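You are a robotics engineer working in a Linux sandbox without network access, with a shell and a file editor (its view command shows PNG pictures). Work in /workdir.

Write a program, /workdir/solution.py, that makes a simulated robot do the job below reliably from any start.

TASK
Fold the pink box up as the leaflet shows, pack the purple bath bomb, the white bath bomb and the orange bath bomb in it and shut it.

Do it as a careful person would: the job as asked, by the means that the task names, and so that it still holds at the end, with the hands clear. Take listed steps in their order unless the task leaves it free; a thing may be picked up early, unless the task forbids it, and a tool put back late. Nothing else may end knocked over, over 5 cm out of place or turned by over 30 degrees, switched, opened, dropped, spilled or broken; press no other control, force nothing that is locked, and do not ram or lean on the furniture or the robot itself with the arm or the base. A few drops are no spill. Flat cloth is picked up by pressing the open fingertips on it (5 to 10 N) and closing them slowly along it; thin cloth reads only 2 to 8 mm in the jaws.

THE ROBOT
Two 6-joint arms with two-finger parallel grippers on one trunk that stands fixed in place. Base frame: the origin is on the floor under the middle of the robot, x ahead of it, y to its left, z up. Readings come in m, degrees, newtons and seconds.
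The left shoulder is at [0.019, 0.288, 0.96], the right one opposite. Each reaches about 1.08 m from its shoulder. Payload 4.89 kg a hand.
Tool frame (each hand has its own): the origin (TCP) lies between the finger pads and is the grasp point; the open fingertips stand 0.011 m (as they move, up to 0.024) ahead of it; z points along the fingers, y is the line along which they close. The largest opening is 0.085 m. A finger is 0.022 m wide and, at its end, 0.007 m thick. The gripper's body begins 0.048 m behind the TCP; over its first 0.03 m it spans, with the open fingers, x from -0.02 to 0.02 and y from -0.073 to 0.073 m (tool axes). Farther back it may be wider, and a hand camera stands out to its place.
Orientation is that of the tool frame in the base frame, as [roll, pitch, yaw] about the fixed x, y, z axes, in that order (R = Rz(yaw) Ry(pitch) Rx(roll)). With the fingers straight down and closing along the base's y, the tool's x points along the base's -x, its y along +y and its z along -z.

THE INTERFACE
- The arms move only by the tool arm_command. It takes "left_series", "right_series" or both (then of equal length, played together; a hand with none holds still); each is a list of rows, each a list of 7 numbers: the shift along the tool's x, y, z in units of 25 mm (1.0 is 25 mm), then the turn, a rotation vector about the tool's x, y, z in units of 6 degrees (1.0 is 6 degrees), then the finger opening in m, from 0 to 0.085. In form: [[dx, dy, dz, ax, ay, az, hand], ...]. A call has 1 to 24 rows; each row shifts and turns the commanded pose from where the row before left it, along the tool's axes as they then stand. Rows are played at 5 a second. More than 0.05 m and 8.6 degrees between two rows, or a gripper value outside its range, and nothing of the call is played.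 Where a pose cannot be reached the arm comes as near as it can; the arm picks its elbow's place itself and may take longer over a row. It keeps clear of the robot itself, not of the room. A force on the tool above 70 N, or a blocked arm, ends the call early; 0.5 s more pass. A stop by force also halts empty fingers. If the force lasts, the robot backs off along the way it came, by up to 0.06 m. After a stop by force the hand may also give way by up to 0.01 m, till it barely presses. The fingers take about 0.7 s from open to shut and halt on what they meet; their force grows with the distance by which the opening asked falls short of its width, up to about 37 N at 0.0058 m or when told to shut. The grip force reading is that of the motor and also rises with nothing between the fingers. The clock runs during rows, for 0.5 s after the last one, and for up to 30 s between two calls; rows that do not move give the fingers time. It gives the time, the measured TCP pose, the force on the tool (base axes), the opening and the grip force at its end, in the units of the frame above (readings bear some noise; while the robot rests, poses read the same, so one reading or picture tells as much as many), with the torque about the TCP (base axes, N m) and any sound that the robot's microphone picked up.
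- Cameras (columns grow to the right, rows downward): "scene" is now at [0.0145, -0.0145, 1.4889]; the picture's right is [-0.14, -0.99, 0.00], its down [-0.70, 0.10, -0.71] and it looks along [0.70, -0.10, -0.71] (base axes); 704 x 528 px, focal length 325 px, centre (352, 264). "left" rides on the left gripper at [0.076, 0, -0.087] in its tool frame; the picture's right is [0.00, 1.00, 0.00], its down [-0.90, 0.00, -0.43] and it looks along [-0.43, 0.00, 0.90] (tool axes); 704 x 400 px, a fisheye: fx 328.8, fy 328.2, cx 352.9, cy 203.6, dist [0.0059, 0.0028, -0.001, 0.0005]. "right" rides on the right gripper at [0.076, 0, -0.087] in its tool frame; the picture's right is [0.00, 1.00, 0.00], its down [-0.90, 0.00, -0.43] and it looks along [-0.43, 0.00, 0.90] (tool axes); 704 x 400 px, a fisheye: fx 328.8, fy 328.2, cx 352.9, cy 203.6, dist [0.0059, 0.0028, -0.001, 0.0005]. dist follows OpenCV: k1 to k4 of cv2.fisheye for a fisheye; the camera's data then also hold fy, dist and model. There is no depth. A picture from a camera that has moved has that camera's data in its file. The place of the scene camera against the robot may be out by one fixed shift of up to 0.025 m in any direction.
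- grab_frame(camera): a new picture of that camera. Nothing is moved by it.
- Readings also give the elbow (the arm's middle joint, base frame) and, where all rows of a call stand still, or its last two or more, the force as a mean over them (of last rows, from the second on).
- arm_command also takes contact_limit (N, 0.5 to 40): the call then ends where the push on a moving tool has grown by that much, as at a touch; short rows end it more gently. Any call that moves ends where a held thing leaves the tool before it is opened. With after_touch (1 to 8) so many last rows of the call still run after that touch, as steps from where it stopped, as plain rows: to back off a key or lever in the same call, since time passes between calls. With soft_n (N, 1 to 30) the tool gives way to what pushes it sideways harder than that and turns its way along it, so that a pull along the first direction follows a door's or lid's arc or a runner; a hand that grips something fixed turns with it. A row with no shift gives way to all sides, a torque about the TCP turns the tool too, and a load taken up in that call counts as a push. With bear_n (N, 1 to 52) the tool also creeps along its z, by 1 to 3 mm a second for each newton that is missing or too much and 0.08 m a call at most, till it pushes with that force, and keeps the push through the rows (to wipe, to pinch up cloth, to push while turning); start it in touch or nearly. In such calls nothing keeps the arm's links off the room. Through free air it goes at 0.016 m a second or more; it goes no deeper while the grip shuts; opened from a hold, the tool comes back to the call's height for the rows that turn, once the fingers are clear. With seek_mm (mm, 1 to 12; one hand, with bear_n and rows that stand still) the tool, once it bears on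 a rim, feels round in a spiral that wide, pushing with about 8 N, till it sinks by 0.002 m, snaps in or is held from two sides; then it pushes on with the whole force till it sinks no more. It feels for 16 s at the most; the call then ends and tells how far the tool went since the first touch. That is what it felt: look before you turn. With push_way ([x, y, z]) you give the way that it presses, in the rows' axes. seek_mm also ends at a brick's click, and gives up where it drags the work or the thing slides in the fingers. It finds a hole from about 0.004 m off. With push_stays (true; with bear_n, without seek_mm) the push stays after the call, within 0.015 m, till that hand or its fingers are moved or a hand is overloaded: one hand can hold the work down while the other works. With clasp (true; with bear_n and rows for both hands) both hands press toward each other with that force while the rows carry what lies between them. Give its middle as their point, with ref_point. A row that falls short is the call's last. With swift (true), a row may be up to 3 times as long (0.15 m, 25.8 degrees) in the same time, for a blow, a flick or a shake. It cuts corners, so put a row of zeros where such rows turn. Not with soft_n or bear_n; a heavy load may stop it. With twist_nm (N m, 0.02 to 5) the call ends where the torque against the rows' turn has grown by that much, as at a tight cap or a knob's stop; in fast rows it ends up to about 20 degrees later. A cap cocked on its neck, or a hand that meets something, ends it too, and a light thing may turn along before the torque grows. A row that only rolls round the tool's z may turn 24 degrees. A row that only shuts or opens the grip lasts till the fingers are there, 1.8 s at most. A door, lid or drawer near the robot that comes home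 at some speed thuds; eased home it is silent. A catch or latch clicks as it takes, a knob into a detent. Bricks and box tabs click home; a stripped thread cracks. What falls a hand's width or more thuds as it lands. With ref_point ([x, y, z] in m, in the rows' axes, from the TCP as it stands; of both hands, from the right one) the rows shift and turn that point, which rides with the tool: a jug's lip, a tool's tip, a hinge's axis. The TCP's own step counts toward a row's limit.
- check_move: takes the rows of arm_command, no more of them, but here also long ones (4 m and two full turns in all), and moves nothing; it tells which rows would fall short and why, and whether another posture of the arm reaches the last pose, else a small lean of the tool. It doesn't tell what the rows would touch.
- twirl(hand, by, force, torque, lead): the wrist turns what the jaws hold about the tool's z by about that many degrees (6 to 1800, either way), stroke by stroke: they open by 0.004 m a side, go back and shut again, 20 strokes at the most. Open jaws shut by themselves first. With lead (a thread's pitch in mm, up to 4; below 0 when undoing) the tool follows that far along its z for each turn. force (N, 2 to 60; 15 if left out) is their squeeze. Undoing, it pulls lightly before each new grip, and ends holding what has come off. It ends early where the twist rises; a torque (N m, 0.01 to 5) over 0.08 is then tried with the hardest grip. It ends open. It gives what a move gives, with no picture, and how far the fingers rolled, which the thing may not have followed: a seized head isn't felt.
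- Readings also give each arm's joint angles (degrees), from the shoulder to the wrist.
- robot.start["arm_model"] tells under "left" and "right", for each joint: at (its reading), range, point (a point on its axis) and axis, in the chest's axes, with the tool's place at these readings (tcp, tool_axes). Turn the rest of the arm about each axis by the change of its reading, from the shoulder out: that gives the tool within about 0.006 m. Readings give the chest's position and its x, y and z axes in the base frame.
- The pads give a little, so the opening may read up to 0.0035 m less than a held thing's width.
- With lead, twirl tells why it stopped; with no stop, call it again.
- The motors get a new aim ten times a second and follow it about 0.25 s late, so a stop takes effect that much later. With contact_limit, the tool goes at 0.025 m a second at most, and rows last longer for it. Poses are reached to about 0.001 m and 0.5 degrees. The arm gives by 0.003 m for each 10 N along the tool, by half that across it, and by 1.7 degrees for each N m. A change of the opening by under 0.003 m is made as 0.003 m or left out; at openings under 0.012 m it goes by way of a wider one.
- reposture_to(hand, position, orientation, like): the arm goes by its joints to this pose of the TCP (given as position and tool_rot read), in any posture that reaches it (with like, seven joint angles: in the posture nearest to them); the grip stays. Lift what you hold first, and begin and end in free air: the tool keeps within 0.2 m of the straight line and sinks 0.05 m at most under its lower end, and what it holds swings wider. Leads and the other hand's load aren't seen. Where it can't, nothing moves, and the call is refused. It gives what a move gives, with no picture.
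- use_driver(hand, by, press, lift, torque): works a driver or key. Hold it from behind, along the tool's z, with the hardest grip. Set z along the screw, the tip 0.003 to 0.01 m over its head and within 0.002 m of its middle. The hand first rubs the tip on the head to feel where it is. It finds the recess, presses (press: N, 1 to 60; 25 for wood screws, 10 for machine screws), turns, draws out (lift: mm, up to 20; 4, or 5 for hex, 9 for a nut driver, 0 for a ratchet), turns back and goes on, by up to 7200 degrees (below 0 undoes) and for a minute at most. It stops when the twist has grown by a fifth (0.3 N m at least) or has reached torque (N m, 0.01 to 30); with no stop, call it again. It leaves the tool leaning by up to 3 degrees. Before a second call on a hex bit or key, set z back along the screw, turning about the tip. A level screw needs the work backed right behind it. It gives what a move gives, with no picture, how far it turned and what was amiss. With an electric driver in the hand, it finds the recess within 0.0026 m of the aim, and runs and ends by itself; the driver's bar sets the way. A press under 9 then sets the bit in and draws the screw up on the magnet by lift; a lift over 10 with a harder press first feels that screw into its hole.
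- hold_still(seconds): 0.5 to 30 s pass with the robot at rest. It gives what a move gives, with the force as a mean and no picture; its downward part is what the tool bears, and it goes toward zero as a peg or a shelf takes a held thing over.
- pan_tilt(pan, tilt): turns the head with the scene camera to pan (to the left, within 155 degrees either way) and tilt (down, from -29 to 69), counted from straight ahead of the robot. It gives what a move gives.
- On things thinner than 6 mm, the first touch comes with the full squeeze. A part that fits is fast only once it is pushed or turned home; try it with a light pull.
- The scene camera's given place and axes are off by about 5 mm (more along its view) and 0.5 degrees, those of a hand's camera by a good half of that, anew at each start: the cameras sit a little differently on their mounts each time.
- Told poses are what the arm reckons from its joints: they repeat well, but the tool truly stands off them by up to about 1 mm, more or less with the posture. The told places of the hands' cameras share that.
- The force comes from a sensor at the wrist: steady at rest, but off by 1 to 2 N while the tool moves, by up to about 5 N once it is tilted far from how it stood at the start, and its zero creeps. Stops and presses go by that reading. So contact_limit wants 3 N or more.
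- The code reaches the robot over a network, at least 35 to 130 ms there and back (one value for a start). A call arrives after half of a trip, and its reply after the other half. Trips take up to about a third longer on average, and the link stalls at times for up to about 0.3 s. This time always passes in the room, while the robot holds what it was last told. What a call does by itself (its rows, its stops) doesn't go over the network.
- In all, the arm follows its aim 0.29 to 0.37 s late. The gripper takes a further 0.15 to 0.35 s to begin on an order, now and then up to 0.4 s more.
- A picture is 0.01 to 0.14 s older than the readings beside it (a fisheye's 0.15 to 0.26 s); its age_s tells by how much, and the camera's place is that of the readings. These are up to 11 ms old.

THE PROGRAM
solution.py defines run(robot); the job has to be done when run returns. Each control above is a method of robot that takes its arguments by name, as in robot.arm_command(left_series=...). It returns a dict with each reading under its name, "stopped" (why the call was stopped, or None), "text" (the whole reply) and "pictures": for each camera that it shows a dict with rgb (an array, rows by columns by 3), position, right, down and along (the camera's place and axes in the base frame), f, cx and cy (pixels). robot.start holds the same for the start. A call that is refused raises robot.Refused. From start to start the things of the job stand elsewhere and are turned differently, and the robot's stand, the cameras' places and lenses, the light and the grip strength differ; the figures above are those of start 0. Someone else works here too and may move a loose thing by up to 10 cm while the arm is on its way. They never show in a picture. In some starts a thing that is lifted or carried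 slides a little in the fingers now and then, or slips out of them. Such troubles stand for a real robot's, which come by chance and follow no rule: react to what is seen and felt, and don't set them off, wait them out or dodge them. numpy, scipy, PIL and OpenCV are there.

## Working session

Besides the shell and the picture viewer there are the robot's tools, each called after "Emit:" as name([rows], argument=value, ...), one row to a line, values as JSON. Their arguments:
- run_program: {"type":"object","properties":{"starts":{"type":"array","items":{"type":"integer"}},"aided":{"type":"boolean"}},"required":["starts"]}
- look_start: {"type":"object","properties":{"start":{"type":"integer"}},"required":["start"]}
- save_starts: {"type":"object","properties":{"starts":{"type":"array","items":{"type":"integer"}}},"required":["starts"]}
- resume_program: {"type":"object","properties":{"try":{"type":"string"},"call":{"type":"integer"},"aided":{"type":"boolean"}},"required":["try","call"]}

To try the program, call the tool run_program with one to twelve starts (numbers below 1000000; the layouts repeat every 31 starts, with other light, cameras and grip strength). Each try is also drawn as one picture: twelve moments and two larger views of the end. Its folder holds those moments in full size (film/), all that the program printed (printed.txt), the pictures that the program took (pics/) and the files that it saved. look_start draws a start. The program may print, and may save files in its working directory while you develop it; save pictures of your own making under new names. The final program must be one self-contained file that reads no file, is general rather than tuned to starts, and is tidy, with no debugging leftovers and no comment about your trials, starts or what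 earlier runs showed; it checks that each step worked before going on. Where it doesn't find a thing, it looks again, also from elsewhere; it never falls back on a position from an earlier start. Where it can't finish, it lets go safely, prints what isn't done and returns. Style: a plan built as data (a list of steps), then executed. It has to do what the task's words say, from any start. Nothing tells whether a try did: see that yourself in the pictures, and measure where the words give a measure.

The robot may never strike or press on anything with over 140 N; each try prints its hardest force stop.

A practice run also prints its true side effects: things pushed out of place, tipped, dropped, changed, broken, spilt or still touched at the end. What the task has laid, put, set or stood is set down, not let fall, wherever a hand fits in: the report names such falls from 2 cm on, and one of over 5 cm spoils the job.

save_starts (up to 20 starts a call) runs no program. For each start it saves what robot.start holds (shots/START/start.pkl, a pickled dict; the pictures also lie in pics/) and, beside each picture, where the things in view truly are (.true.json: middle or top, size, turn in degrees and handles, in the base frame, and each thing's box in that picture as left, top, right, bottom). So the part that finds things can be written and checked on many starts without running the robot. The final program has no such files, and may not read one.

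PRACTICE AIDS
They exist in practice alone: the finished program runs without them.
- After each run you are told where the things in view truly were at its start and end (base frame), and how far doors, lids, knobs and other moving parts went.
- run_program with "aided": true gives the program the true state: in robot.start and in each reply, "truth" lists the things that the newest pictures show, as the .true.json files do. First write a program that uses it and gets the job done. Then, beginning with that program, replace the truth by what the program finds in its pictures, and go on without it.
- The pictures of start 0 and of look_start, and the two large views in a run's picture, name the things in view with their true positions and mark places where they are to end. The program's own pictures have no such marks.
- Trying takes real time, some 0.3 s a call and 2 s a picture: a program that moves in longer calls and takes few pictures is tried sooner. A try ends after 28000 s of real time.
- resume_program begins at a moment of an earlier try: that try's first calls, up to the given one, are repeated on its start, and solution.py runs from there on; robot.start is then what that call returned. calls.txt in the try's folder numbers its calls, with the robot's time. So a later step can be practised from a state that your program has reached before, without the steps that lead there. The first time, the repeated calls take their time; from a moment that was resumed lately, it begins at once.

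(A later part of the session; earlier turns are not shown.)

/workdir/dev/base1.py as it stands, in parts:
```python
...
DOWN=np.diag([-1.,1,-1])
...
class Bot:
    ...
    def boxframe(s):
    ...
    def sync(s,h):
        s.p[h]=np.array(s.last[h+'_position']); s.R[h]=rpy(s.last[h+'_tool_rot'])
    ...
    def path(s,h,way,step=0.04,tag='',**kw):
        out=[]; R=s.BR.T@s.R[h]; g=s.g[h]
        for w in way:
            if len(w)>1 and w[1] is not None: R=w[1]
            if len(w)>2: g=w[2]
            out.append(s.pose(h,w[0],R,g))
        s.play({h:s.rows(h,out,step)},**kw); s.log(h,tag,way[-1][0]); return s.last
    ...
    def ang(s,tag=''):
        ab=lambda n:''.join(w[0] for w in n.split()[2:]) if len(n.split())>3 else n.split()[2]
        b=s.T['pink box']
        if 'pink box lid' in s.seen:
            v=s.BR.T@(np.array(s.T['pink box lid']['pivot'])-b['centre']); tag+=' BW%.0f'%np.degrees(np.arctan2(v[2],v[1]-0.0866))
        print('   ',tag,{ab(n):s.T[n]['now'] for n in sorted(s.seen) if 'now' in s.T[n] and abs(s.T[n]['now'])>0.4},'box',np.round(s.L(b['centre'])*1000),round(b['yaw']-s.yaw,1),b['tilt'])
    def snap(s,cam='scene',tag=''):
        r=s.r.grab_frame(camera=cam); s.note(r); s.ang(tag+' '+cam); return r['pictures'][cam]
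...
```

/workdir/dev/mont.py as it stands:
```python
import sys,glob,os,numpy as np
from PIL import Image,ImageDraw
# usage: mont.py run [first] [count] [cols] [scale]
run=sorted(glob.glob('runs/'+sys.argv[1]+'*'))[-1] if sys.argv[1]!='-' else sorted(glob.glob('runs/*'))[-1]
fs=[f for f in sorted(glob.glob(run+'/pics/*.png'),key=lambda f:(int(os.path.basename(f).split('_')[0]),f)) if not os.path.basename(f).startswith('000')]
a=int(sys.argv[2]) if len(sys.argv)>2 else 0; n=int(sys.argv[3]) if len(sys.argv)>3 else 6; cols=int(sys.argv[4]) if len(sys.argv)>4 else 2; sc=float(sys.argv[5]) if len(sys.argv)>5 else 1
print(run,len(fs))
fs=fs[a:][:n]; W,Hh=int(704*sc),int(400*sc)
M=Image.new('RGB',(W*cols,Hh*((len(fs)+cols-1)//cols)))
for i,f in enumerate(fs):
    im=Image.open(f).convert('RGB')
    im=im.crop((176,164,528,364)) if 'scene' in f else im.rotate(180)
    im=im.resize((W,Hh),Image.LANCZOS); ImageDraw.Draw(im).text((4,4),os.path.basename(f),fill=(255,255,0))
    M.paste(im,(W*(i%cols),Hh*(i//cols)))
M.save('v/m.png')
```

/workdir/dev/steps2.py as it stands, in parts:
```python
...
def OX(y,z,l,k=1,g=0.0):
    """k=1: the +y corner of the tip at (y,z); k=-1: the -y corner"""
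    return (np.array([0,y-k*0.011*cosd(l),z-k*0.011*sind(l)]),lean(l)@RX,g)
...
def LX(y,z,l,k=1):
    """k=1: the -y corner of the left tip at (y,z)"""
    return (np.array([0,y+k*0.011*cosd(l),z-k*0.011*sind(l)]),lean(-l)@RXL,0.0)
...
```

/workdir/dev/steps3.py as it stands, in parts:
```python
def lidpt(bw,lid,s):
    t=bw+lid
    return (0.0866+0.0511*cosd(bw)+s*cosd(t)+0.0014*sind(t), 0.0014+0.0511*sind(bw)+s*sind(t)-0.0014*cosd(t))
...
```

```bash
cd /workdir; ./lg 230 | sed 's/fw:[0-9.]* //; s/iw:[0-9.]* //; s/ wt:[0-9.]*//' | tail -n +5
```

```text
344s hold r tip[0. -82.7 25.9] err[0. 0.3 -0.1] F[-0.4 0.1 0.5] g9.6  scene BW0 {lbe:88.0 llw:96.6 ls:88.7 lf:96.9 rbe:88.1 rlw:97.6 rs:88.7} box [-1. 1. 2.] -0.2 0
348s l tip[-0. 322.8 99.7] err[-0. -0.2 -0.3] F[0.7 0.5 0.2] g0.0 
352s edge l tip[0.1 311.5 -0.3] err[0.1 2.3 -0.3] F[0.3 5.6 0.4] g0.0  BW0 {lbe:88.0 llw:96.6 ls:88.7 lf:96.9 rbe:88.1 rlw:97.6 rs:88.7} box [0. -2. 2.] -0.1 0
353s a5 l tip[0.2 309.8 17.7] err[0.2 2. -0.6] F[0.8 5.5 0.1] g0.0  BW1 {bw:2.3 lbe:88.0 llw:96.6 ls:88.7 lid:3.3 lf:96.9 rbe:88.1 rlw:97.6 rs:88.7} box [0. -3. 2.] -0.1 0
354s a10 l tip[0.3 307.2 35.9] err[0.3 1.8 -0.6] F[0.6 4.1 0.9] g0.0  BW4 {bw:4.9 lbe:88.0 llw:96.6 ls:88.8 lid:6.4 lf:96.9 rbe:88.1 rlw:97.6 rs:88.8} box [0. -3. 2.] -0.1 0
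356s a20 l tip[0.2 297.4 71.6] err[0.2 1.5 -0.2] F[0.1 3.7 1.] g0.0  BW11 {bw:10.4 lbe:88.0 llw:96.6 ls:88.8 lid:12.1 lf:96.9 rbe:88.1 rlw:97.6 rs:88.8} box [0. -2. 1.] -0.1 0
357s a30 l tip[0.1 280.8 104.8] err[0.1 0.5 -0.1] F[0.5 3. 0.6] g0.0  BW14 {bw:14.7 lbe:88.0 llw:96.6 ls:88.8 lid:19.7 lf:96.9 rbe:88.1 rlw:97.6 rs:88.8} box [0. -2. 2.] -0.1 0
359s a40 l tip[-0.4 259.1 133.4] err[-0.4 0.3 -1.] F[0.5 1.5 0.3] g0.0  BW16 {bw:16.1 lbe:88.0 llw:96.6 ls:88.8 lid:30.1 lf:96.9 rbe:88.1 rlw:97.6 rs:88.8} box [0. -1. 2.] -0.1 0
360s a50 l tip[-0.3 232.8 159.2] err[-0.3 0.2 -0.6] F[0.3 1.1 0.1] g0.0  BW24 {bw:22.1 lbe:88.0 llw:96.6 ls:88.8 lid:34.6 lf:96.9 rbe:88.1 rlw:97.6 rs:88.8} box [0. -1. 2.] -0.1 1
362s a60 l tip[-0.3 202.1 179.] err[-0.3 0. -0.7] F[0.1 1.4 0.2] g0.0  BW30 {bw:28.5 lbe:88.0 llw:96.6 ls:88.8 lid:39.1 lf:96.9 rbe:88.1 rlw:97.6 rs:88.8} box [0. 0. 3.] -0.1 1
364s a70 l tip[-0.7 168.2 192.9] err[-0.7 -0.5 -1.1] F[-0.4 1.9 0.3] g0.0  BW36 {bw:35.0 lbe:88.0 llw:96.5 ls:88.8 lid:44.0 lf:96.9 rbe:88.1 rlw:97.6 rs:88.8} box [0. 0. 3.] -0.1 1
365s a80 l tip[-0.5 133.1 201.2] err[-0.5 -0.4 -0.9] F[-0.1 -0.4 -0.3] g0.0  BW5 {bw:5.3 lbe:88.0 llw:96.5 ls:88.8 lid:12.2 lf:96.3 rbe:88.1 rlw:97.6 rs:88.8} box [0. 0. 2.] -0.1 0
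367s a90 l tip[-1.1 97. 202.6] err[-1.1 -0.5 -1.5] F[0.4 0.2 0.9] g0.0  BW5 {bw:5.3 lbe:88.0 llw:96.5 ls:88.8 lid:12.2 lf:96.3 rbe:88.1 rlw:97.6 rs:88.8} box [0. 0. 2.] -0.1 0
378s held l tip[-1.1 96.9 202.5] F[0. 0.3 0.9] g0.0  scene BW5 {bw:5.3 lbe:88.0 llw:96.5 ls:88.8 lid:12.3 lf:96.3 rbe:88.1 rlw:97.6 rs:88.8} box [0. 0. 2.] -0.1 0
381s l tip[-0. 305.2 117.2] err[-0. -0. -0.9] F[-0.2 -0.3 0.6] g0.0  scene BW5 {bw:5.3 lbe:88.0 llw:96.5 ls:88.8 lid:12.3 lf:96.3 rbe:88.1 rlw:97.6 rs:88.8} box [0. 0. 2.] -0.1 0
```

```bash
cd /workdir; tail -3 runs/033*/calls.txt; cat >> dev/steps3.py <<'E'
def LP(bw,lid,s,l,k=1): return LX(*lidpt(bw,lid,s),l,k)
E
./mk dev/base1.py dev/steps1.py dev/steps2.py dev/steps3.py <<'E'
def run(robot):
    b=Bot(robot); b.boxframe(); h='left'; b.g['right']=0.0
    b.path(h,[LX(0.315,0.03,40)]); b.sync(h)
    y,z=lidpt(5,12,0.125); b.path(h,[LX(0.30,0.025,45),LX(y,z-0.008,45)]); b.ang()
    for k in [(15,16,.125,45),(30,20,.127,45),(45,25,.13,45),(60,30,.133,45),(72,35,.136,45),(80,38,.138,45)]:
        b.path(h,[LP(*k)],step=0.015,tag=str(k)); b.ang()
    b.snap('left'); b.snap('right')
E
```

```text
154 377.6 s grab_frame
155 381.1 s arm_command
156 381.2 s grab_frame
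```

Emit:
resume_program(try="033_start1", call=156, aided=true)

```text
start 1: the program ran to its end; ended at 394 s after 10 calls; force stops 0; side effects: kueh box front is still touched; kueh box inner is still touched; kueh box lid is still touched; picture: runs/034_start1/film.png
truly, at the start (base frame, m): pink box middle [0.752, -0.011, 0.741], turned 1.0 degrees; purple bath bomb middle [0.678, -0.289, 0.75], turned 148.0 degrees; pink box inside top [0.752, -0.009, 0.743], turned 1.0 degrees; white bath bomb middle [0.838, -0.285, 0.751], turned -41.0 degrees; orange bath bomb middle [0.955, -0.172, 0.75], turned 141.0 degrees; pink box left back ear middle [0.643, 0.099, 0.741], turned to 0.0 degrees (shut 90.0, open 0.0); pink box left side middle [0.645, -0.013, 0.741], turned to -0.0 degrees (shut 90.0, open 0.0); pink box left lid wing middle [0.652, 0.21, 0.741], turned to 0.0 degrees (shut 90.0, open 0.0); pink box back wall middle [0.75, 0.101, 0.741], turned to -0.0 degrees (shut 90.0, open 0.0); pink box lid middle [0.749, 0.208, 0.741], turned to 0.0 degrees (shut 90.0, open 0.0); pink box left front ear middle [0.647, -0.125, 0.741], turned to -0.0 degrees (shut 90.0, open 0.0); pink box inner wall middle [0.755, -0.181, 0.741], turned to -0.0 degrees (shut 90.0, open 0.0); pink box lid flap middle [0.747, 0.311, 0.741], turned to 0.0 degrees (shut 90.0, open 0.0); pink box wall top middle [0.754, -0.152, 0.741], turned to -0.0 degrees (shut 90.0, open 0.0); pink box front wall middle [0.754, -0.123, 0.741], turned to -0.0 degrees (shut 90.0, open 0.0); pink box right back ear middle [0.857, 0.102, 0.741], turned to 0.0 degrees (shut 90.0, open 0.0)
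truly, at the end (base frame, m): pink box middle [0.749, -0.01, 0.742], turned 1.0 degrees; purple bath bomb middle [0.678, -0.289, 0.75], turned 148.0 degrees; pink box inside top [0.749, -0.009, 0.744], turned 1.0 degrees; white bath bomb middle [0.838, -0.285, 0.751], turned -41.0 degrees; orange bath bomb middle [0.955, -0.172, 0.75], turned 141.0 degrees; pink box wall top middle [0.751, -0.094, 0.793], turned to 79.2 degrees (shut 90.0, open 0.0); pink box inner wall middle [0.751, -0.091, 0.769], turned to 101.2 degrees (shut 90.0, open 0.0); pink box front wall middle [0.751, -0.097, 0.767], turned to 90.1 degrees (shut 90.0, open 0.0); pink box lid flap middle [0.749, -0.007, 0.923], turned to 96.3 degrees (shut 90.0, open 0.0); pink box left front ear middle [0.698, -0.095, 0.768], turned to 89.7 degrees (shut 90.0, open 0.0); pink box lid middle [0.748, 0.049, 0.864], turned to 43.8 degrees (shut 90.0, open 0.0); pink box left lid wing middle [0.674, 0.029, 0.857], turned to 96.5 degrees (shut 90.0, open 0.0); pink box right lid wing middle [0.823, 0.032, 0.857], turned to 97.5 degrees (shut 90.0, open 0.0); pink box right side middle [0.831, -0.009, 0.768], turned to 88.8 degrees (shut 90.0, open 0.0); pink box left side middle [0.667, -0.012, 0.768], turned to 88.8 degrees (shut 90.0, open 0.0); pink box back wall middle [0.747, 0.083, 0.768], turned to 74.9 degrees (shut 90.0, open 0.0)
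truly, parts that move: pink box left back ear turns from 90 (shut) to 0 (open) degrees: 0 at the start, 0 to 88.4 on the way, 88.4 at the end; pink box left side turns from 90 (shut) to 0 (open) degrees: -0 at the start, -0 to 88.8 on the way, 88.8 at the end; pink box left lid wing turns from 90 (shut) to 0 (open) degrees: 0 at the start, 0 to 96.6 on the way, 96.5 at the end; pink box back wall turns from 90 (shut) to 0 (open) degrees: -0 at the start, -0.2 to 74.9 on the way, 74.9 at the end; pink box lid turns from 90 (shut) to 0 (open) degrees: 0 at the start, 0 to 44 on the way, 43.8 at the end; pink box left front ear turns from 90 (shut) to 0 (open) degrees: -0 at the start, -0 to 89.7 on the way, 89.7 at the end; pink box inner wall turns from 90 (shut) to 0 (open) degrees: -0 at the start, -0 to 101.2 on the way, 101.2 at the end; pink box lid flap turns from 90 (shut) to 0 (open) degrees: 0 at the start, 0 to 96.9 on the way, 96.3 at the end
```

```bash
cd /workdir; ./lg 230 | sed 's/fw:[0-9.]* //; s/iw:[0-9.]* //; s/ wt:[0-9.]*//' | tail -n +1; python3 dev/mont.py - 0 2 2 1
```

```text
383s l tip[0.4 323.2 23.2] err[0.4 -0.2 0.3] F[-0.5 -3.1 1.6] g0.0 
384s l tip[-1. 265.8 25.] err[-1. 0.5 -0.3] F[0.1 -2.3 1.6] g0.0  BW7 {bw:7.1 lbe:88.0 llw:96.5 ls:88.8 lid:15.2 lf:96.3 rbe:88.1 rlw:97.6 rs:88.8} box [-0. 0. 2.] -0.2 0
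386s (15 16 0.125 45) l tip[-0.7 251.6 69.7] err[-0.7 -0. -0.3] F[-0.4 -3. 0.9] g0.0  BW14 {bw:13.8 lbe:88.0 llw:96.5 ls:88.8 lid:21.2 lf:96.3 rbe:88.1 rlw:97.6 rs:88.8} box [-0. 0. 2.] -0.2 0
388s (30 20 0.127 45) l tip[-1.2 221.9 115.2] err[-1.2 0.5 -0.3] F[-0.5 -2.6 1.] g0.0  BW24 {bw:23.3 lbe:88.0 llw:96.5 ls:88.8 lid:28.4 lf:96.3 rbe:88.1 rlw:97.6 rs:88.8} box [-0. 0. 2.] -0.2 0
389s (45 25 0.13 45) l tip[-0.2 176.7 151.7] err[-0.2 0.4 0.3] F[-0.8 -3.4 0.9] g0.0  BW37 {bw:34.1 lbe:88.0 llw:96.5 ls:88.8 lid:37.8 lf:96.3 rbe:88.1 rlw:97.6 rs:88.8} box [-0. 0. 3.] -0.2 1
391s (60 30 0.133 45) l tip[-0.6 121.9 171.1] err[-0.6 0.6 0.2] F[-0.4 -2.3 1.5] g0.0  BW51 {bw:48.8 lbe:88.0 llw:96.5 ls:88.8 lid:43.1 lf:96.3 rbe:88.1 rlw:97.6 rs:88.8} box [-0. 0. 3.] -0.2 1
392s (72 35 0.136 45) l tip[-0.9 72.7 173.] err[-0.9 1. 0.3] F[-0.9 -1.8 0.9] g0.0  BW66 {bw:64.1 lbe:88.0 llw:96.5 ls:88.8 lid:43.9 lf:96.3 rbe:88.1 rlw:97.5 rs:88.8} box [-0. 0. 3.] -0.2 1
394s (80 38 0.138 45) l tip[-0.7 40.3 167.3] err[-0.7 0.6 0.9] F[-0.3 -2.5 1.2] g0.0  BW76 {bw:74.9 lbe:88.4 llw:96.5 ls:88.8 lid:43.8 lf:96.3 rbe:88.4 rlw:97.5 rs:88.8} box [-0. 0. 2.] -0.2 1 left BW76 {bw:74.9 i
runs/034_start1 3
```

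```bash
cd /workdir; tail -1 runs/034*/calls.txt; 
./mk dev/base1.py dev/steps1.py dev/steps2.py dev/steps3.py <<'E'
def run(robot):
    b=Bot(robot); b.boxframe(); h='left'; b.g['right']=0.0; b.g['left']=0.0
    R=DOWN
    b.path('right',[([0,-0.083,0.026],R,0.025)]*5+[([0,-0.083,0.063],R,0.025),([0,-0.16,0.07],R,0.025)],tag='unhold'); b.ang()
    b.path('right',[OX(-0.14,0.07,25)]); b.sync('right'); b.path('right',[OX(-0.12,0.03,25),OX(-0.092,0.03,25)]); b.snap('right')
    for k in [(84,44,.14,40),(86,52,.14,35),(86,60,.14,30),(86,68,.14,25),(86,74,.14,20),(86,80,.14,15),(88,86,.14,8),(90,90,.14,2),(90,91,.14,0)]:
        b.path(h,[LP(*k)],step=0.015,tag=str(k)); b.ang()
    b.snap('right')
    b.path(h,[LP(90,85,0.14,0)]); b.ang()
    b.path(h,[LP(90,40,0.14,0)]); b.snap('right'); b.snap()
E
```

```text
166 394.0 s grab_frame
```

Emit:
resume_program(try="034_start1", call=166, aided=true)

```text
start 1: the program ran to its end; ended at 414 s after 18 calls; force stops 0; side effects: none; picture: runs/035_start1/film.png
truly, at the start (base frame, m): pink box middle [0.752, -0.011, 0.741], turned 1.0 degrees; purple bath bomb middle [0.678, -0.289, 0.75], turned 148.0 degrees; pink box inside top [0.752, -0.009, 0.743], turned 1.0 degrees; white bath bomb middle [0.838, -0.285, 0.751], turned -41.0 degrees; orange bath bomb middle [0.955, -0.172, 0.75], turned 141.0 degrees; pink box left back ear middle [0.643, 0.099, 0.741], turned to 0.0 degrees (shut 90.0, open 0.0); pink box left side middle [0.645, -0.013, 0.741], turned to -0.0 degrees (shut 90.0, open 0.0); pink box left lid wing middle [0.652, 0.21, 0.741], turned to 0.0 degrees (shut 90.0, open 0.0); pink box back wall middle [0.75, 0.101, 0.741], turned to -0.0 degrees (shut 90.0, open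 0.0); pink box lid middle [0.749, 0.208, 0.741], turned to 0.0 degrees (shut 90.0, open 0.0); pink box left front ear middle [0.647, -0.125, 0.741], turned to -0.0 degrees (shut 90.0, open 0.0); pink box inner wall middle [0.755, -0.181, 0.741], turned to -0.0 degrees (shut 90.0, open 0.0); pink box lid flap middle [0.747, 0.311, 0.741], turned to 0.0 degrees (shut 90.0, open 0.0); pink box wall top middle [0.754, -0.152, 0.741], turned to -0.0 degrees (shut 90.0, open 0.0); pink box front wall middle [0.754, -0.123, 0.741], turned to -0.0 degrees (shut 90.0, open 0.0); pink box right back ear middle [0.857, 0.102, 0.741], turned to 0.0 degrees (shut 90.0, open 0.0)
truly, at the end (base frame, m): pink box middle [0.752, -0.229, 0.741], turned 1.0 degrees; purple bath bomb middle [0.684, -0.363, 0.75], turned 173.0 degrees; pink box inside top [0.752, -0.227, 0.743], turned 1.0 degrees; white bath bomb middle [0.858, -0.339, 0.751], turned -11.0 degrees; orange bath bomb middle [0.955, -0.172, 0.75], turned 141.0 degrees; pink box back wall middle [0.75, -0.121, 0.755], turned to 31.6 degrees (shut 90.0, open 0.0); pink box lid flap middle [0.748, -0.038, 0.918], turned to 97.6 degrees (shut 90.0, open 0.0); pink box right back ear middle [0.804, -0.144, 0.768], turned to 87.6 degrees (shut 90.0, open 0.0); pink box left back ear middle [0.697, -0.146, 0.768], turned to 87.5 degrees (shut 90.0, open 0.0); pink box lid middle [0.748, -0.058, 0.839], turned to 28.7 degrees (shut 90.0, open 0.0); pink box right lid wing middle [0.823, -0.072, 0.852], turned to 97.5 degrees (shut 90.0, open 0.0); pink box left lid wing middle [0.674, -0.075, 0.852], turned to 96.5 degrees (shut 90.0, open 0.0); pink box right side middle [0.834, -0.227, 0.767], turned to 88.8 degrees (shut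 90.0, open 0.0); pink box left side middle [0.67, -0.231, 0.767], turned to 88.8 degrees (shut 90.0, open 0.0); pink box inner wall middle [0.753, -0.309, 0.769], turned to 101.3 degrees (shut 90.0, open 0.0); pink box wall top middle [0.754, -0.312, 0.793], turned to 77.7 degrees (shut 90.0, open 0.0)
truly, parts that move: pink box left back ear turns from 90 (shut) to 0 (open) degrees: 0 at the start, 0 to 87.8 on the way, 87.5 at the end; pink box left side turns from 90 (shut) to 0 (open) degrees: -0 at the start, -0 to 88.8 on the way, 88.8 at the end; pink box left lid wing turns from 90 (shut) to 0 (open) degrees: 0 at the start, 0 to 96.5 on the way, 96.5 at the end; pink box back wall turns from 90 (shut) to 0 (open) degrees: -0 at the start, -0 to 74.9 on the way, 31.6 at the end; pink box lid turns from 90 (shut) to 0 (open) degrees: 0 at the start, 0 to 67 on the way, 28.7 at the end; pink box left front ear turns from 90 (shut) to 0 (open) degrees: -0 at the start, -0 to 90 on the way, 89.6 at the end; pink box inner wall turns from 90 (shut) to 0 (open) degrees: -0 at the start, -0 to 101.3 on the way, 101.3 at the end; pink box lid flap turns from 90 (shut) to 0 (open) degrees: 0 at the start, 0 to 147.7 on the way, 97.6 at the end
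```

```bash
cd /workdir; ./lg 230 | sed 's/fw:[0-9.]* //; s/iw:[0-9.]* //; s/ wt:[0-9.]*//' | tail -n +1; python3 dev/mont.py - 0 6 2 0.8
```

```text
396s unhold r tip[0.5 -159.8 70.5] err[0.5 0.2 0.5] F[-0.4 -0.9 0.1] g24.4  BW42 {lbe:87.8 lfe:89.6 llw:96.5 ls:88.8 lid:23.4 lf:96.3 rbe:87.9 rs:88.8} box [-2. -163. 1.] -1.2 0
400s r tip[0.1 -150.3 65.] err[0.1 -0.3 -0.4] F[-0. -0.5 0.2] g0.0 
401s r tip[0.6 -101.8 25.7] err[0.6 0.1 0.3] F[0.7 -0.6 0.4] g0.0  right BW42 {bw:40.8 lbe:87.8 llw:96.5 ls:88.8 lid:23.4 lf:96.3 rbe:87.9 rlw:97.5 rs:88.8} box [-2. -163. 1.] -1.2 0
402s (84 44 0.14 40) l tip[-0.4 15.3 156.3] err[-0.4 0. -0.] F[-0.5 -2.4 0.5] g0.0  BW45 {bw:44.4 lbe:87.8 llw:96.5 ls:88.8 lid:24.9 lf:96.3 rbe:87.9 rlw:97.5 rs:88.8} box [-2. -166. 1.] -1.2 0
404s (86 52 0.14 35) l tip[0.2 -4.2 140.7] err[0.2 -0.3 -0.] F[-0.3 -2.5 1.2] g0.0  BW48 {bw:46.7 lbe:87.8 llw:96.5 ls:88.8 lid:26.2 lf:96.3 rbe:87.9 rlw:97.5 rs:88.8} box [-3. -170. 1.] -1.2 0
405s (86 60 0.14 30) l tip[0.2 -15. 125.7] err[0.2 0.6 -0.6] F[-0.6 -1.6 1.1] g0.0  BW47 {bw:47.2 lbe:87.8 llw:96.5 ls:88.8 lid:26.2 lf:96.3 rbe:87.9 rlw:97.5 rs:88.8} box [-3. -176. 1.] -1.2 0
406s (86 68 0.14 25) l tip[-0.4 -25.1 110.1] err[-0.4 -0.1 -0.3] F[-0. -1.3 0.6] g0.0  BW46 {bw:46.4 lbe:87.8 llw:96.5 ls:88.8 lid:25.7 lf:96.3 rbe:87.9 rlw:97.5 rs:88.8} box [-4. -184. 1.] -1.2 0
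407s (86 74 0.14 20) l tip[0.2 -30.4 97.2] err[0.2 0.2 -0.6] F[-0.1 -0.4 0.5] g0.0  BW48 {bw:47.0 lbe:87.8 llw:96.5 ls:88.8 lid:26.9 lf:96.3 rbe:87.9 rlw:97.5 rs:88.8} box [-4. -185. 1.] -1.2 0
408s (86 80 0.14 15) l tip[-0.2 -34.4 85.2] err[-0.2 0.3 0.4] F[1. -0.1 2.7] g0.0  BW44 {bw:43.6 lbe:87.8 llw:96.5 ls:88.8 lid:34.4 lf:103.4 rbe:87.9 rlw:97.5 rs:88.8} box [-4. -186. 1.] -1.2 0
409s (88 86 0.14 8) l tip[-0.3 -39.4 68.2] err[-0.3 0.4 1.2] F[0.3 1.5 3.8] g0.0  BW30 {bw:30.1 lbe:87.7 llw:96.5 ls:88.8 lid:44.7 lf:135.0 rbe:87.8 rlw:97.5 rs:88.8} box [-2. -217. 1.] -0.2 0
410s (90 90 0.14 2) l tip[-0.3 -41.7 54.5] err[-0.3 0.7 1.] F[-0.4 1.6 4.1] g0.0  BW5 {bw:21.7 lbe:87.6 llw:96.5 ls:88.8 lid:61.0 lf:147.7 rbe:87.7 rlw:97.5 rs:88.8} box [-1. -230. 11.] -0.2 6
411s (90 91 0.14 0) l tip[0. -42.3 52.4] err[0. 0.1 0.9] F[0.4 1.8 3.4] g0.0  BW-6 {bw:21.7 lbe:87.6 llw:96.5 ls:88.8 lid:66.9 lf:147.7 rbe:87.7 rlw:97.5 rs:88.8} box [-1. -229. 17.] -0.2 10 right BW-6 {bw:21.6 iw
412s l tip[-0. -41.8 65.7] err[-0. -0. -0.4] F[0.5 0.8 0.3] g0.0  BW26 {bw:26.7 lbe:87.6 llw:96.5 ls:88.8 lid:52.2 lf:147.5 rbe:87.6 rlw:97.5 rs:88.8} box [-2. -225. 1.] -0.2 0
414s l tip[-0. 8.3 160.3] err[-0. -0.4 -0.4] F[0.9 0.3 0.2] g0.0  right BW32 {bw:31.6 lbe:87.5 llw:96.5 ls:88.8 lid:28.7 lf:97.6 rbe:87.6 rlw:97.5 rs:88.8} box [-2. -219. 1.] -0.2 0 scene BW32 {bw:31.6 iw:101.3 lb
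runs/035_start1 5
```

```bash
cd /workdir; cat >> dev/steps3.py <<'E'
def presstop(b,h,force=30,l=15):
    R=DOWN
    b.path(h,[([0,-0.083,0.026],R,0.025)]*5+[([0,-0.083,0.08],R,0.025)],tag='unhold'); b.ang()
    b.path(h,[OX(-0.083,0.09,l)]); b.sync(h); b.path(h,[OX(-0.083,0.062,l)]); b.path(h,[OX(-0.083,0.057-force*0.00042,l)],step=0.004,tag='press'); b.ang()
E
./mk dev/base1.py dev/steps1.py dev/steps2.py dev/steps3.py <<'E'
def run(robot):
    b=Bot(robot); b.boxframe(); h='left'; b.g['right']=0.0; b.g['left']=0.0
    presstop(b,'right'); b.boxframe()
    b.path(h,[LX(0.315,0.03,40)]); b.sync(h)
    y,z=lidpt(5,12,0.125); b.path(h,[LX(0.30,0.025,45),LX(y,z-0.008,45)]); b.ang()
    for k in [(15,16,.125,45),(30,20,.127,45),(45,25,.13,45),(60,30,.133,45),(72,35,.136,45),(80,38,.138,45),(84,44,.14,40),(86,52,.14,35),(86,60,.14,30),(86,68,.14,25),(86,74,.14,20),(86,80,.14,15),(88,86,.14,8),(90,90,.14,2),(90,91,.14,0)]:
        b.path(h,[LP(*k)],step=0.015,tag=str(k)); b.ang()
    b.snap('right')
    b.path(h,[LP(90,85,0.14,0)]); b.ang()
    b.path(h,[LP(90,40,0.14,0)]); b.snap('right'); b.snap()
E
```

```text
(no output)
```

Emit:
resume_program(try="033_start1", call=156, aided=true)

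```text
start 1: the program ran to its end; ended at 417 s after 26 calls; force stops 0; side effects: kueh box roll is still touched; kueh box lid is still touched; picture: runs/036_start1/film.png
truly, at the start (base frame, m): pink box middle [0.752, -0.011, 0.741], turned 1.0 degrees; purple bath bomb middle [0.678, -0.289, 0.75], turned 148.0 degrees; pink box inside top [0.752, -0.009, 0.743], turned 1.0 degrees; white bath bomb middle [0.838, -0.285, 0.751], turned -41.0 degrees; orange bath bomb middle [0.955, -0.172, 0.75], turned 141.0 degrees; pink box left back ear middle [0.643, 0.099, 0.741], turned to 0.0 degrees (shut 90.0, open 0.0); pink box left side middle [0.645, -0.013, 0.741], turned to -0.0 degrees (shut 90.0, open 0.0); pink box left lid wing middle [0.652, 0.21, 0.741], turned to 0.0 degrees (shut 90.0, open 0.0); pink box back wall middle [0.75, 0.101, 0.741], turned to -0.0 degrees (shut 90.0, open 0.0); pink box lid middle [0.749, 0.208, 0.741], turned to 0.0 degrees (shut 90.0, open 0.0); pink box left front ear middle [0.647, -0.125, 0.741], turned to -0.0 degrees (shut 90.0, open 0.0); pink box inner wall middle [0.755, -0.181, 0.741], turned to -0.0 degrees (shut 90.0, open 0.0); pink box lid flap middle [0.747, 0.311, 0.741], turned to 0.0 degrees (shut 90.0, open 0.0); pink box wall top middle [0.754, -0.152, 0.741], turned to -0.0 degrees (shut 90.0, open 0.0); pink box front wall middle [0.754, -0.123, 0.741], turned to -0.0 degrees (shut 90.0, open 0.0); pink box right back ear middle [0.857, 0.102, 0.741], turned to 0.0 degrees (shut 90.0, open 0.0)
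truly, at the end (base frame, m): pink box middle [0.751, -0.011, 0.741], turned 1.0 degrees; purple bath bomb middle [0.678, -0.289, 0.75], turned 148.0 degrees; pink box inside top [0.751, -0.009, 0.743], turned 1.0 degrees; white bath bomb middle [0.838, -0.285, 0.751], turned -41.0 degrees; orange bath bomb middle [0.955, -0.172, 0.75], turned 141.0 degrees; pink box wall top middle [0.753, -0.094, 0.793], turned to 81.8 degrees (shut 90.0, open 0.0); pink box lid flap middle [0.751, -0.036, 0.895], turned to 96.7 degrees (shut 90.0, open 0.0); pink box front wall middle [0.753, -0.097, 0.767], turned to 90.0 degrees (shut 90.0, open 0.0); pink box inner wall middle [0.752, -0.09, 0.768], turned to 97.3 degrees (shut 90.0, open 0.0); pink box lid middle [0.75, 0.033, 0.851], turned to 56.8 degrees (shut 90.0, open 0.0); pink box left lid wing middle [0.676, 0.014, 0.84], turned to 96.5 degrees (shut 90.0, open 0.0); pink box right lid wing middle [0.825, 0.017, 0.84], turned to 97.5 degrees (shut 90.0, open 0.0); pink box left side middle [0.669, -0.012, 0.767], turned to 89.1 degrees (shut 90.0, open 0.0); pink box right side middle [0.833, -0.009, 0.767], turned to 89.1 degrees (shut 90.0, open 0.0); pink box back wall middle [0.749, 0.082, 0.766], turned to 76.0 degrees (shut 90.0, open 0.0); leaflet middle [1.096, 0.161, 0.873], turned -77.0 degrees
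truly, parts that move: pink box left back ear turns from 90 (shut) to 0 (open) degrees: 0 at the start, 0 to 88 on the way, 88 at the end; pink box left side turns from 90 (shut) to 0 (open) degrees: -0 at the start, -0 to 89.1 on the way, 89.1 at the end; pink box left lid wing turns from 90 (shut) to 0 (open) degrees: 0 at the start, 0 to 96.5 on the way, 96.5 at the end; pink box back wall turns from 90 (shut) to 0 (open) degrees: -0 at the start, -0 to 90.5 on the way, 76 at the end; pink box lid turns from 90 (shut) to 0 (open) degrees: 0 at the start, 0 to 86.6 on the way, 56.8 at the end; pink box left front ear turns from 90 (shut) to 0 (open) degrees: -0 at the start, -0 to 90 on the way, 89.6 at the end; pink box inner wall turns from 90 (shut) to 0 (open) degrees: -0 at the start, -0 to 101.2 on the way, 97.3 at the end; pink box lid flap turns from 90 (shut) to 0 (open) degrees: 0 at the start, 0 to 96.9 on the way, 96.7 at the end
```

```bash
cd /workdir; ./lg 260 | sed 's/iw:[0-9.]* //; s/ lfe:[0-9.]*//; s/ rbe:[0-9.]*//; s/ rs:[0-9.]*//; s/ rlw:[0-9.]*//' | tail -n +1; python3 dev/mont.py - 0 6 2 0.8
```

```text
383s unhold r tip[-0. -83. 80.3] err[-0. -0. 0.3] F[-0.2 0.4 0.2] g24.4  BW6 {fw:89.6 llw:96.5 ls:88.8 lid:12.3 lf:96.3 wt:77.8} box [-0. -1. 1.] -0.2 0
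387s r tip[0.5 -93.5 87.3] err[0.5 0.1 0.1] F[0.3 -0.3 -0.2] g0.0 
388s r tip[-0.5 -93.9 58.7] err[-0.5 -0.2 -0.5] F[-0.1 -0.6 0.4] g0.0 
390s press r tip[-0.4 -93.1 52.4] err[-0.4 0.5 10.8] F[-6.2 -0.9 22.5] g0.0 dR0.9 BW6 {fw:89.8 lbe:88.0 llw:96.5 ls:88.8 lid:12.3 lf:96.3 wt:77.8} box [-0. -1. 1.] -0.2 0
392s l tip[0. 323.3 22.4] err[0. -0.2 -0.5] F[-1. -3. 1.9] g0.0 
394s l tip[-0.6 265.3 25.9] err[-0.6 0.1 0.6] F[-0.8 -2.9 0.9] g0.0  BW8 {bw:7.2 fw:89.7 llw:96.5 ls:88.8 lid:15.3 lf:96.3 wt:77.8} box [-0. -0. 1.] -0.2 0
396s (15 16 0.125 45) l tip[-0.4 251.8 70.7] err[-0.4 0.2 0.7] F[-0.8 -3.1 0.6] g0.0  BW13 {bw:13.5 fw:89.9 llw:96.5 ls:88.8 lid:20.9 lf:96.3 wt:77.8} box [-0. -0. 2.] -0.2 0
398s (30 20 0.127 45) l tip[0.3 221.8 116.4] err[0.3 0.5 0.8] F[-0.4 -3.3 0.4] g0.0  BW25 {bw:22.7 fw:90.5 llw:96.5 ls:88.8 lid:27.8 lf:96.3 wt:77.8} box [-0. -0. 3.] -0.2 1
399s (45 25 0.13 45) l tip[0.4 177. 152.2] err[0.4 0.7 0.8] F[-0.6 -3. 1.1] g0.0  BW37 {bw:33.3 fw:90.5 llw:96.5 ls:88.8 lid:37.5 lf:96.3 wt:77.8} box [1. -0. 4.] -0.2 2
401s (60 30 0.133 45) l tip[-0.4 121.3 171.8] err[-0.4 -0. 0.9] F[-0.4 -2.8 1.7] g0.0  BW52 {bw:48.0 fw:90.5 llw:96.5 ls:88.8 lid:43.5 lf:96.3 wt:77.8} box [1. 1. 4.] -0.2 2
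402s (72 35 0.136 45) l tip[0.1 71.9 174.2] err[0.1 0.1 1.5] F[-0.3 -2.6 1.1] g0.0  BW67 {bw:64.1 fw:90.5 llw:96.5 ls:88.8 lid:43.6 lf:96.3 wt:77.8} box [1. 1. 3.] -0.2 1
404s (80 38 0.138 45) l tip[-0.1 39.8 167.5] err[-0.1 0.1 1.1] F[-1.2 -2.9 1.6] g0.0  BW77 {bw:75.1 fw:90.4 llw:96.5 ls:88.8 lid:43.4 lf:96.3 wt:77.8} box [1. 1. 3.] -0.2 1
405s (84 44 0.14 40) l tip[0. 16. 158.] err[0. 0.7 1.7] F[0.2 -1.9 1.7] g0.0  BW85 {bw:84.1 fw:90.0 llw:96.5 ls:88.8 lid:43.2 lf:96.3 wt:77.8} box [1. 1. 2.] -0.2 0
406s (86 52 0.14 35) l tip[-0.2 -3.6 141.8] err[-0.2 0.4 1.1] F[-0. -2.2 2.2] g0.0  BW91 {bw:90.5 fw:89.8 llw:96.5 ls:88.8 lid:46.0 lf:96.3 wt:77.8} box [1. 1. 2.] -0.2 0
408s (86 60 0.14 30) l tip[-0.5 -15. 127.9] err[-0.5 0.5 1.5] F[0.6 -1.8 2.] g0.0  BW91 {bw:90.5 fw:89.8 llw:96.5 ls:88.8 lid:53.9 lf:96.3 wt:77.8} box [1. 1. 2.] -0.2 0
409s (86 68 0.14 25) l tip[-0.2 -24.9 111.8] err[-0.2 0.2 1.4] F[-0.4 -0.5 1.8] g0.0  BW91 {bw:90.5 fw:89.8 llw:96.5 ls:88.8 lid:62.2 lf:96.3 wt:77.8} box [1. 1. 2.] -0.2 0
410s (86 74 0.14 20) l tip[0.1 -30.4 99.7] err[0.1 0.2 1.9] F[0.3 -0.4 0.9] g0.0  BW91 {bw:90.5 fw:89.9 llw:96.5 ls:88.8 lid:68.1 lf:96.3 wt:77.8} box [1. 1. 2.] -0.2 0
411s (86 80 0.14 15) l tip[-0. -34.5 87.] err[-0. 0.2 2.2] F[0.9 0.2 2.9] g0.0  BW91 {bw:90.5 fw:89.6 llw:96.5 ls:88.7 lid:74.2 lf:96.1 wt:77.8} box [1. 1. 2.] -0.2 0
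412s (88 86 0.14 8) l tip[0.3 -39.4 68.7] err[0.3 0.4 1.7] F[-0. 2.8 2.7] g0.0  BW91 {bw:90.4 fw:89.5 llw:96.5 ls:88.9 lid:83.0 lf:96.9 wt:81.8} box [1. 1. 2.] -0.2 0
413s (90 90 0.14 2) l tip[2.6 -41. 64.4] err[2.6 1.4 10.9] F[-0.2 14.9 16.5] g0.0 dR3.8 BW94 {bw:90.4 fw:89.5 llw:96.5 ls:89.0 lid:86.5 lf:96.8 wt:81.8} box [1. -0. 7.] -0.2 4
414s (90 91 0.14 0) l tip[3.2 -40.8 65.3] err[3.2 1.6 13.9] F[-0.6 18. 21.] g0.0 dR4.5 BW95 {bw:90.3 fw:89.5 llw:96.5 ls:89.1 lid:86.6 lf:96.8 wt:81.8} box [2. -0. 9.] -0.2 5 right BW95 {bw:90.3 fw:89.5 iw:97.3 llw:96.5 ls:89.
415s l tip[1.6 -37.1 67.3] err[1.6 4.7 1.2] F[-0.2 18.7 0.6] g0.0 dR2.5 BW94 {bw:89.9 fw:89.5 llw:96.5 ls:89.1 lid:85.6 lf:96.7 wt:81.8} box [2. -0. 8.] -0.2 4
417s l tip[-0.1 9.1 161.3] err[-0.1 0.4 0.6] F[0.5 0.3 -0.2] g0.0  right BW76 {bw:76.0 fw:90.0 llw:96.5 ls:89.1 lid:56.8 lf:96.7 wt:81.8} box [2. -0. 1.] -0.2 0 scene BW76 {bw:76.0 fw:90.0 iw:97.3 llw:96.5 ls:89.1 lid:56.8 lf:
runs/036_start1 4
```

```bash
cd /workdir; tail -16 runs/036*/calls.txt | head -9
./mk dev/base1.py dev/steps1.py dev/steps2.py dev/steps3.py <<'E'
def run(robot):
    b=Bot(robot); b.boxframe(); h='left'; b.g['right']=0.0; b.g['left']=0.0
    b.p['right']=b.p['right']-[0,0,0.0108]
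    b.path('right',[OX(-0.085,0.07,15),OX(-0.2,0.1,15)],step=0.01,tag='off'); b.ang()
    for k in [(88,82,.14,12),(88,86,.14,8),(90,90,.14,2),(90,91,.14,0),(90,93,.14,0)]:
        b.path(h,[LP(*k)],step=0.015,tag=str(k)); b.ang()
    b.snap('right')
    b.path(h,[LP(90,85,0.14,0)]); b.ang()
    b.path(h,[LP(90,40,0.14,0)]); b.snap('right'); b.snap()
E
```

```text
167 402.4 s arm_command
168 403.8 s arm_command
169 405.1 s arm_command
170 406.4 s arm_command
171 407.6 s arm_command
172 408.8 s arm_command
173 410.0 s arm_command
174 411.0 s arm_command
175 412.2 s arm_command
```

Emit:
resume_program(try="036_start1", call=174, aided=true)

```text
start 1: the program ran to its end; ended at 423 s after 11 calls; force stops 0; side effects: kueh box lid is still touched; picture: runs/037_start1/film.png
truly, at the start (base frame, m): pink box middle [0.752, -0.011, 0.741], turned 1.0 degrees; purple bath bomb middle [0.678, -0.289, 0.75], turned 148.0 degrees; pink box inside top [0.752, -0.009, 0.743], turned 1.0 degrees; white bath bomb middle [0.838, -0.285, 0.751], turned -41.0 degrees; orange bath bomb middle [0.955, -0.172, 0.75], turned 141.0 degrees; pink box left back ear middle [0.643, 0.099, 0.741], turned to 0.0 degrees (shut 90.0, open 0.0); pink box left side middle [0.645, -0.013, 0.741], turned to -0.0 degrees (shut 90.0, open 0.0); pink box left lid wing middle [0.652, 0.21, 0.741], turned to 0.0 degrees (shut 90.0, open 0.0); pink box back wall middle [0.75, 0.101, 0.741], turned to -0.0 degrees (shut 90.0, open 0.0); pink box lid middle [0.749, 0.208, 0.741], turned to 0.0 degrees (shut 90.0, open 0.0); pink box left front ear middle [0.647, -0.125, 0.741], turned to -0.0 degrees (shut 90.0, open 0.0); pink box inner wall middle [0.755, -0.181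, 0.741], turned to -0.0 degrees (shut 90.0, open 0.0); pink box lid flap middle [0.747, 0.311, 0.741], turned to 0.0 degrees (shut 90.0, open 0.0); pink box wall top middle [0.754, -0.152, 0.741], turned to -0.0 degrees (shut 90.0, open 0.0); pink box front wall middle [0.754, -0.123, 0.741], turned to -0.0 degrees (shut 90.0, open 0.0); pink box right back ear middle [0.857, 0.102, 0.741], turned to 0.0 degrees (shut 90.0, open 0.0)
truly, at the end (base frame, m): pink box middle [0.751, -0.013, 0.741], turned 1.0 degrees; purple bath bomb middle [0.678, -0.289, 0.75], turned 148.0 degrees; pink box inside top [0.751, -0.012, 0.743], turned 1.0 degrees; white bath bomb middle [0.838, -0.285, 0.751], turned -41.0 degrees; orange bath bomb middle [0.955, -0.172, 0.75], turned 141.0 degrees; pink box lid flap middle [0.752, -0.039, 0.894], turned to 96.7 degrees (shut 90.0, open 0.0); pink box lid middle [0.751, 0.03, 0.851], turned to 56.9 degrees (shut 90.0, open 0.0); pink box left lid wing middle [0.676, 0.012, 0.84], turned to 96.5 degrees (shut 90.0, open 0.0); pink box right lid wing middle [0.825, 0.015, 0.84], turned to 97.5 degrees (shut 90.0, open 0.0); pink box wall top middle [0.753, -0.097, 0.793], turned to 77.8 degrees (shut 90.0, open 0.0); pink box front wall middle [0.753, -0.1, 0.767], turned to 89.6 degrees (shut 90.0, open 0.0); pink box inner wall middle [0.753, -0.093, 0.769], turned to 101.2 degrees (shut 90.0, open 0.0); pink box left side middle [0.67, -0.015, 0.767], turned to 89.5 degrees (shut 90.0, open 0.0); pink box right side middle [0.833, -0.012, 0.767], turned to 89.5 degrees (shut 90.0, open 0.0); pink box back wall middle [0.75, 0.079, 0.766], turned to 76.0 degrees (shut 90.0, open 0.0); leaflet middle [1.096, 0.161, 0.873], turned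 -77.0 degrees
truly, parts that move: pink box left back ear turns from 90 (shut) to 0 (open) degrees: 0 at the start, 0 to 88 on the way, 88 at the end; pink box left side turns from 90 (shut) to 0 (open) degrees: -0 at the start, -0 to 89.5 on the way, 89.5 at the end; pink box left lid wing turns from 90 (shut) to 0 (open) degrees: 0 at the start, 0 to 96.5 on the way, 96.5 at the end; pink box back wall turns from 90 (shut) to 0 (open) degrees: -0 at the start, -0 to 90.5 on the way, 76 at the end; pink box lid turns from 90 (shut) to 0 (open) degrees: 0 at the start, 0 to 92 on the way, 56.9 at the end; pink box left front ear turns from 90 (shut) to 0 (open) degrees: -0 at the start, -0 to 90 on the way, 89.6 at the end; pink box inner wall turns from 90 (shut) to 0 (open) degrees: -0 at the start, -0 to 101.2 on the way, 101.2 at the end; pink box lid flap turns from 90 (shut) to 0 (open) degrees: 0 at the start, 0 to 96.9 on the way, 96.7 at the end
```

```bash
cd /workdir; ./lg 260 | sed 's/iw:[0-9.]* //; s/ lfe:[0-9.]*//; s/ rbe:[0-9.]*//; s/ rs:[0-9.]*//; s/ rlw:[0-9.]*//' | tail -n +1; python3 dev/mont.py - 0 6 2 0.8
```

```text
415s off r tip[-1.5 -209.6 98.9] err[-1.5 1. 1.8] F[-0.4 -0.3 -0.1] g0.0 dR0.8 BW91 {bw:90.5 fw:89.6 llw:96.5 ls:88.7 lid:74.2 lf:96.0 wt:77.8} box [-0. 0. 1.] -0.0 0
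416s (88 82 0.14 12) l tip[-0. -38.5 74.7] err[-0. 0. -1.2] F[0.2 0.4 2.1] g0.0  BW91 {bw:90.5 fw:89.6 llw:96.5 ls:88.8 lid:80.1 lf:96.9 wt:77.8} box [1. -2. 1.] -0.0 0
417s (88 86 0.14 8) l tip[0.8 -39.6 66.2] err[0.8 0.2 -0.8] F[0.7 0.3 1.2] g0.0  BW90 {bw:90.5 fw:89.6 llw:96.5 ls:88.9 lid:84.0 lf:96.8 wt:77.8} box [2. -3. 1.] -0.0 0
418s (90 90 0.14 2) l tip[0.5 -42.3 52.7] err[0.5 0.1 -0.8] F[-0.1 1. 2.2] g0.0  BW90 {bw:90.5 fw:89.6 llw:96.5 ls:89.2 lid:90.3 lf:96.8 wt:77.8} box [2. -4. 1.] -0.0 0
419s (90 91 0.14 0) l tip[0.2 -42.2 50.5] err[0.2 0.3 -1.] F[0.9 0.6 2.2] g0.0  BW91 {bw:90.4 fw:89.6 llw:96.5 ls:89.3 lid:91.2 lf:96.8 wt:77.8} box [1. -3. 1.] -0.0 0
420s (90 93 0.14 0) l tip[0.2 -42.2 48.4] err[0.2 0.1 1.8] F[-0.2 1.3 6.9] g0.0  BW91 {bw:90.5 fw:89.6 llw:96.5 ls:89.5 lid:92.0 lf:96.8 wt:77.8} box [1. -3. 1.] -0.0 0 right BW91 {bw:90.5 fw:89.6 iw:101.2 llw:96.5 ls:89.5 li
421s l tip[0.1 -42.3 64.5] err[0.1 -0.5 -1.6] F[0.7 0.4 -0.1] g0.0  BW91 {bw:89.9 fw:89.6 llw:96.5 ls:89.5 lid:85.6 lf:96.8 wt:77.8} box [1. -3. 1.] -0.0 0
422s l tip[0.4 8.3 159.1] err[0.4 -0.4 -1.6] F[0.4 1. -0.2] g0.0  right BW76 {bw:76.0 fw:89.6 llw:96.5 ls:89.5 lid:56.9 lf:96.7 wt:77.8} box [1. -3. 1.] -0.0 0 scene BW76 {bw:76.0 fw:89.6 iw:101.2 llw:96.5 ls:89.5 lid:56.9 lf
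runs/037_start1 3
```

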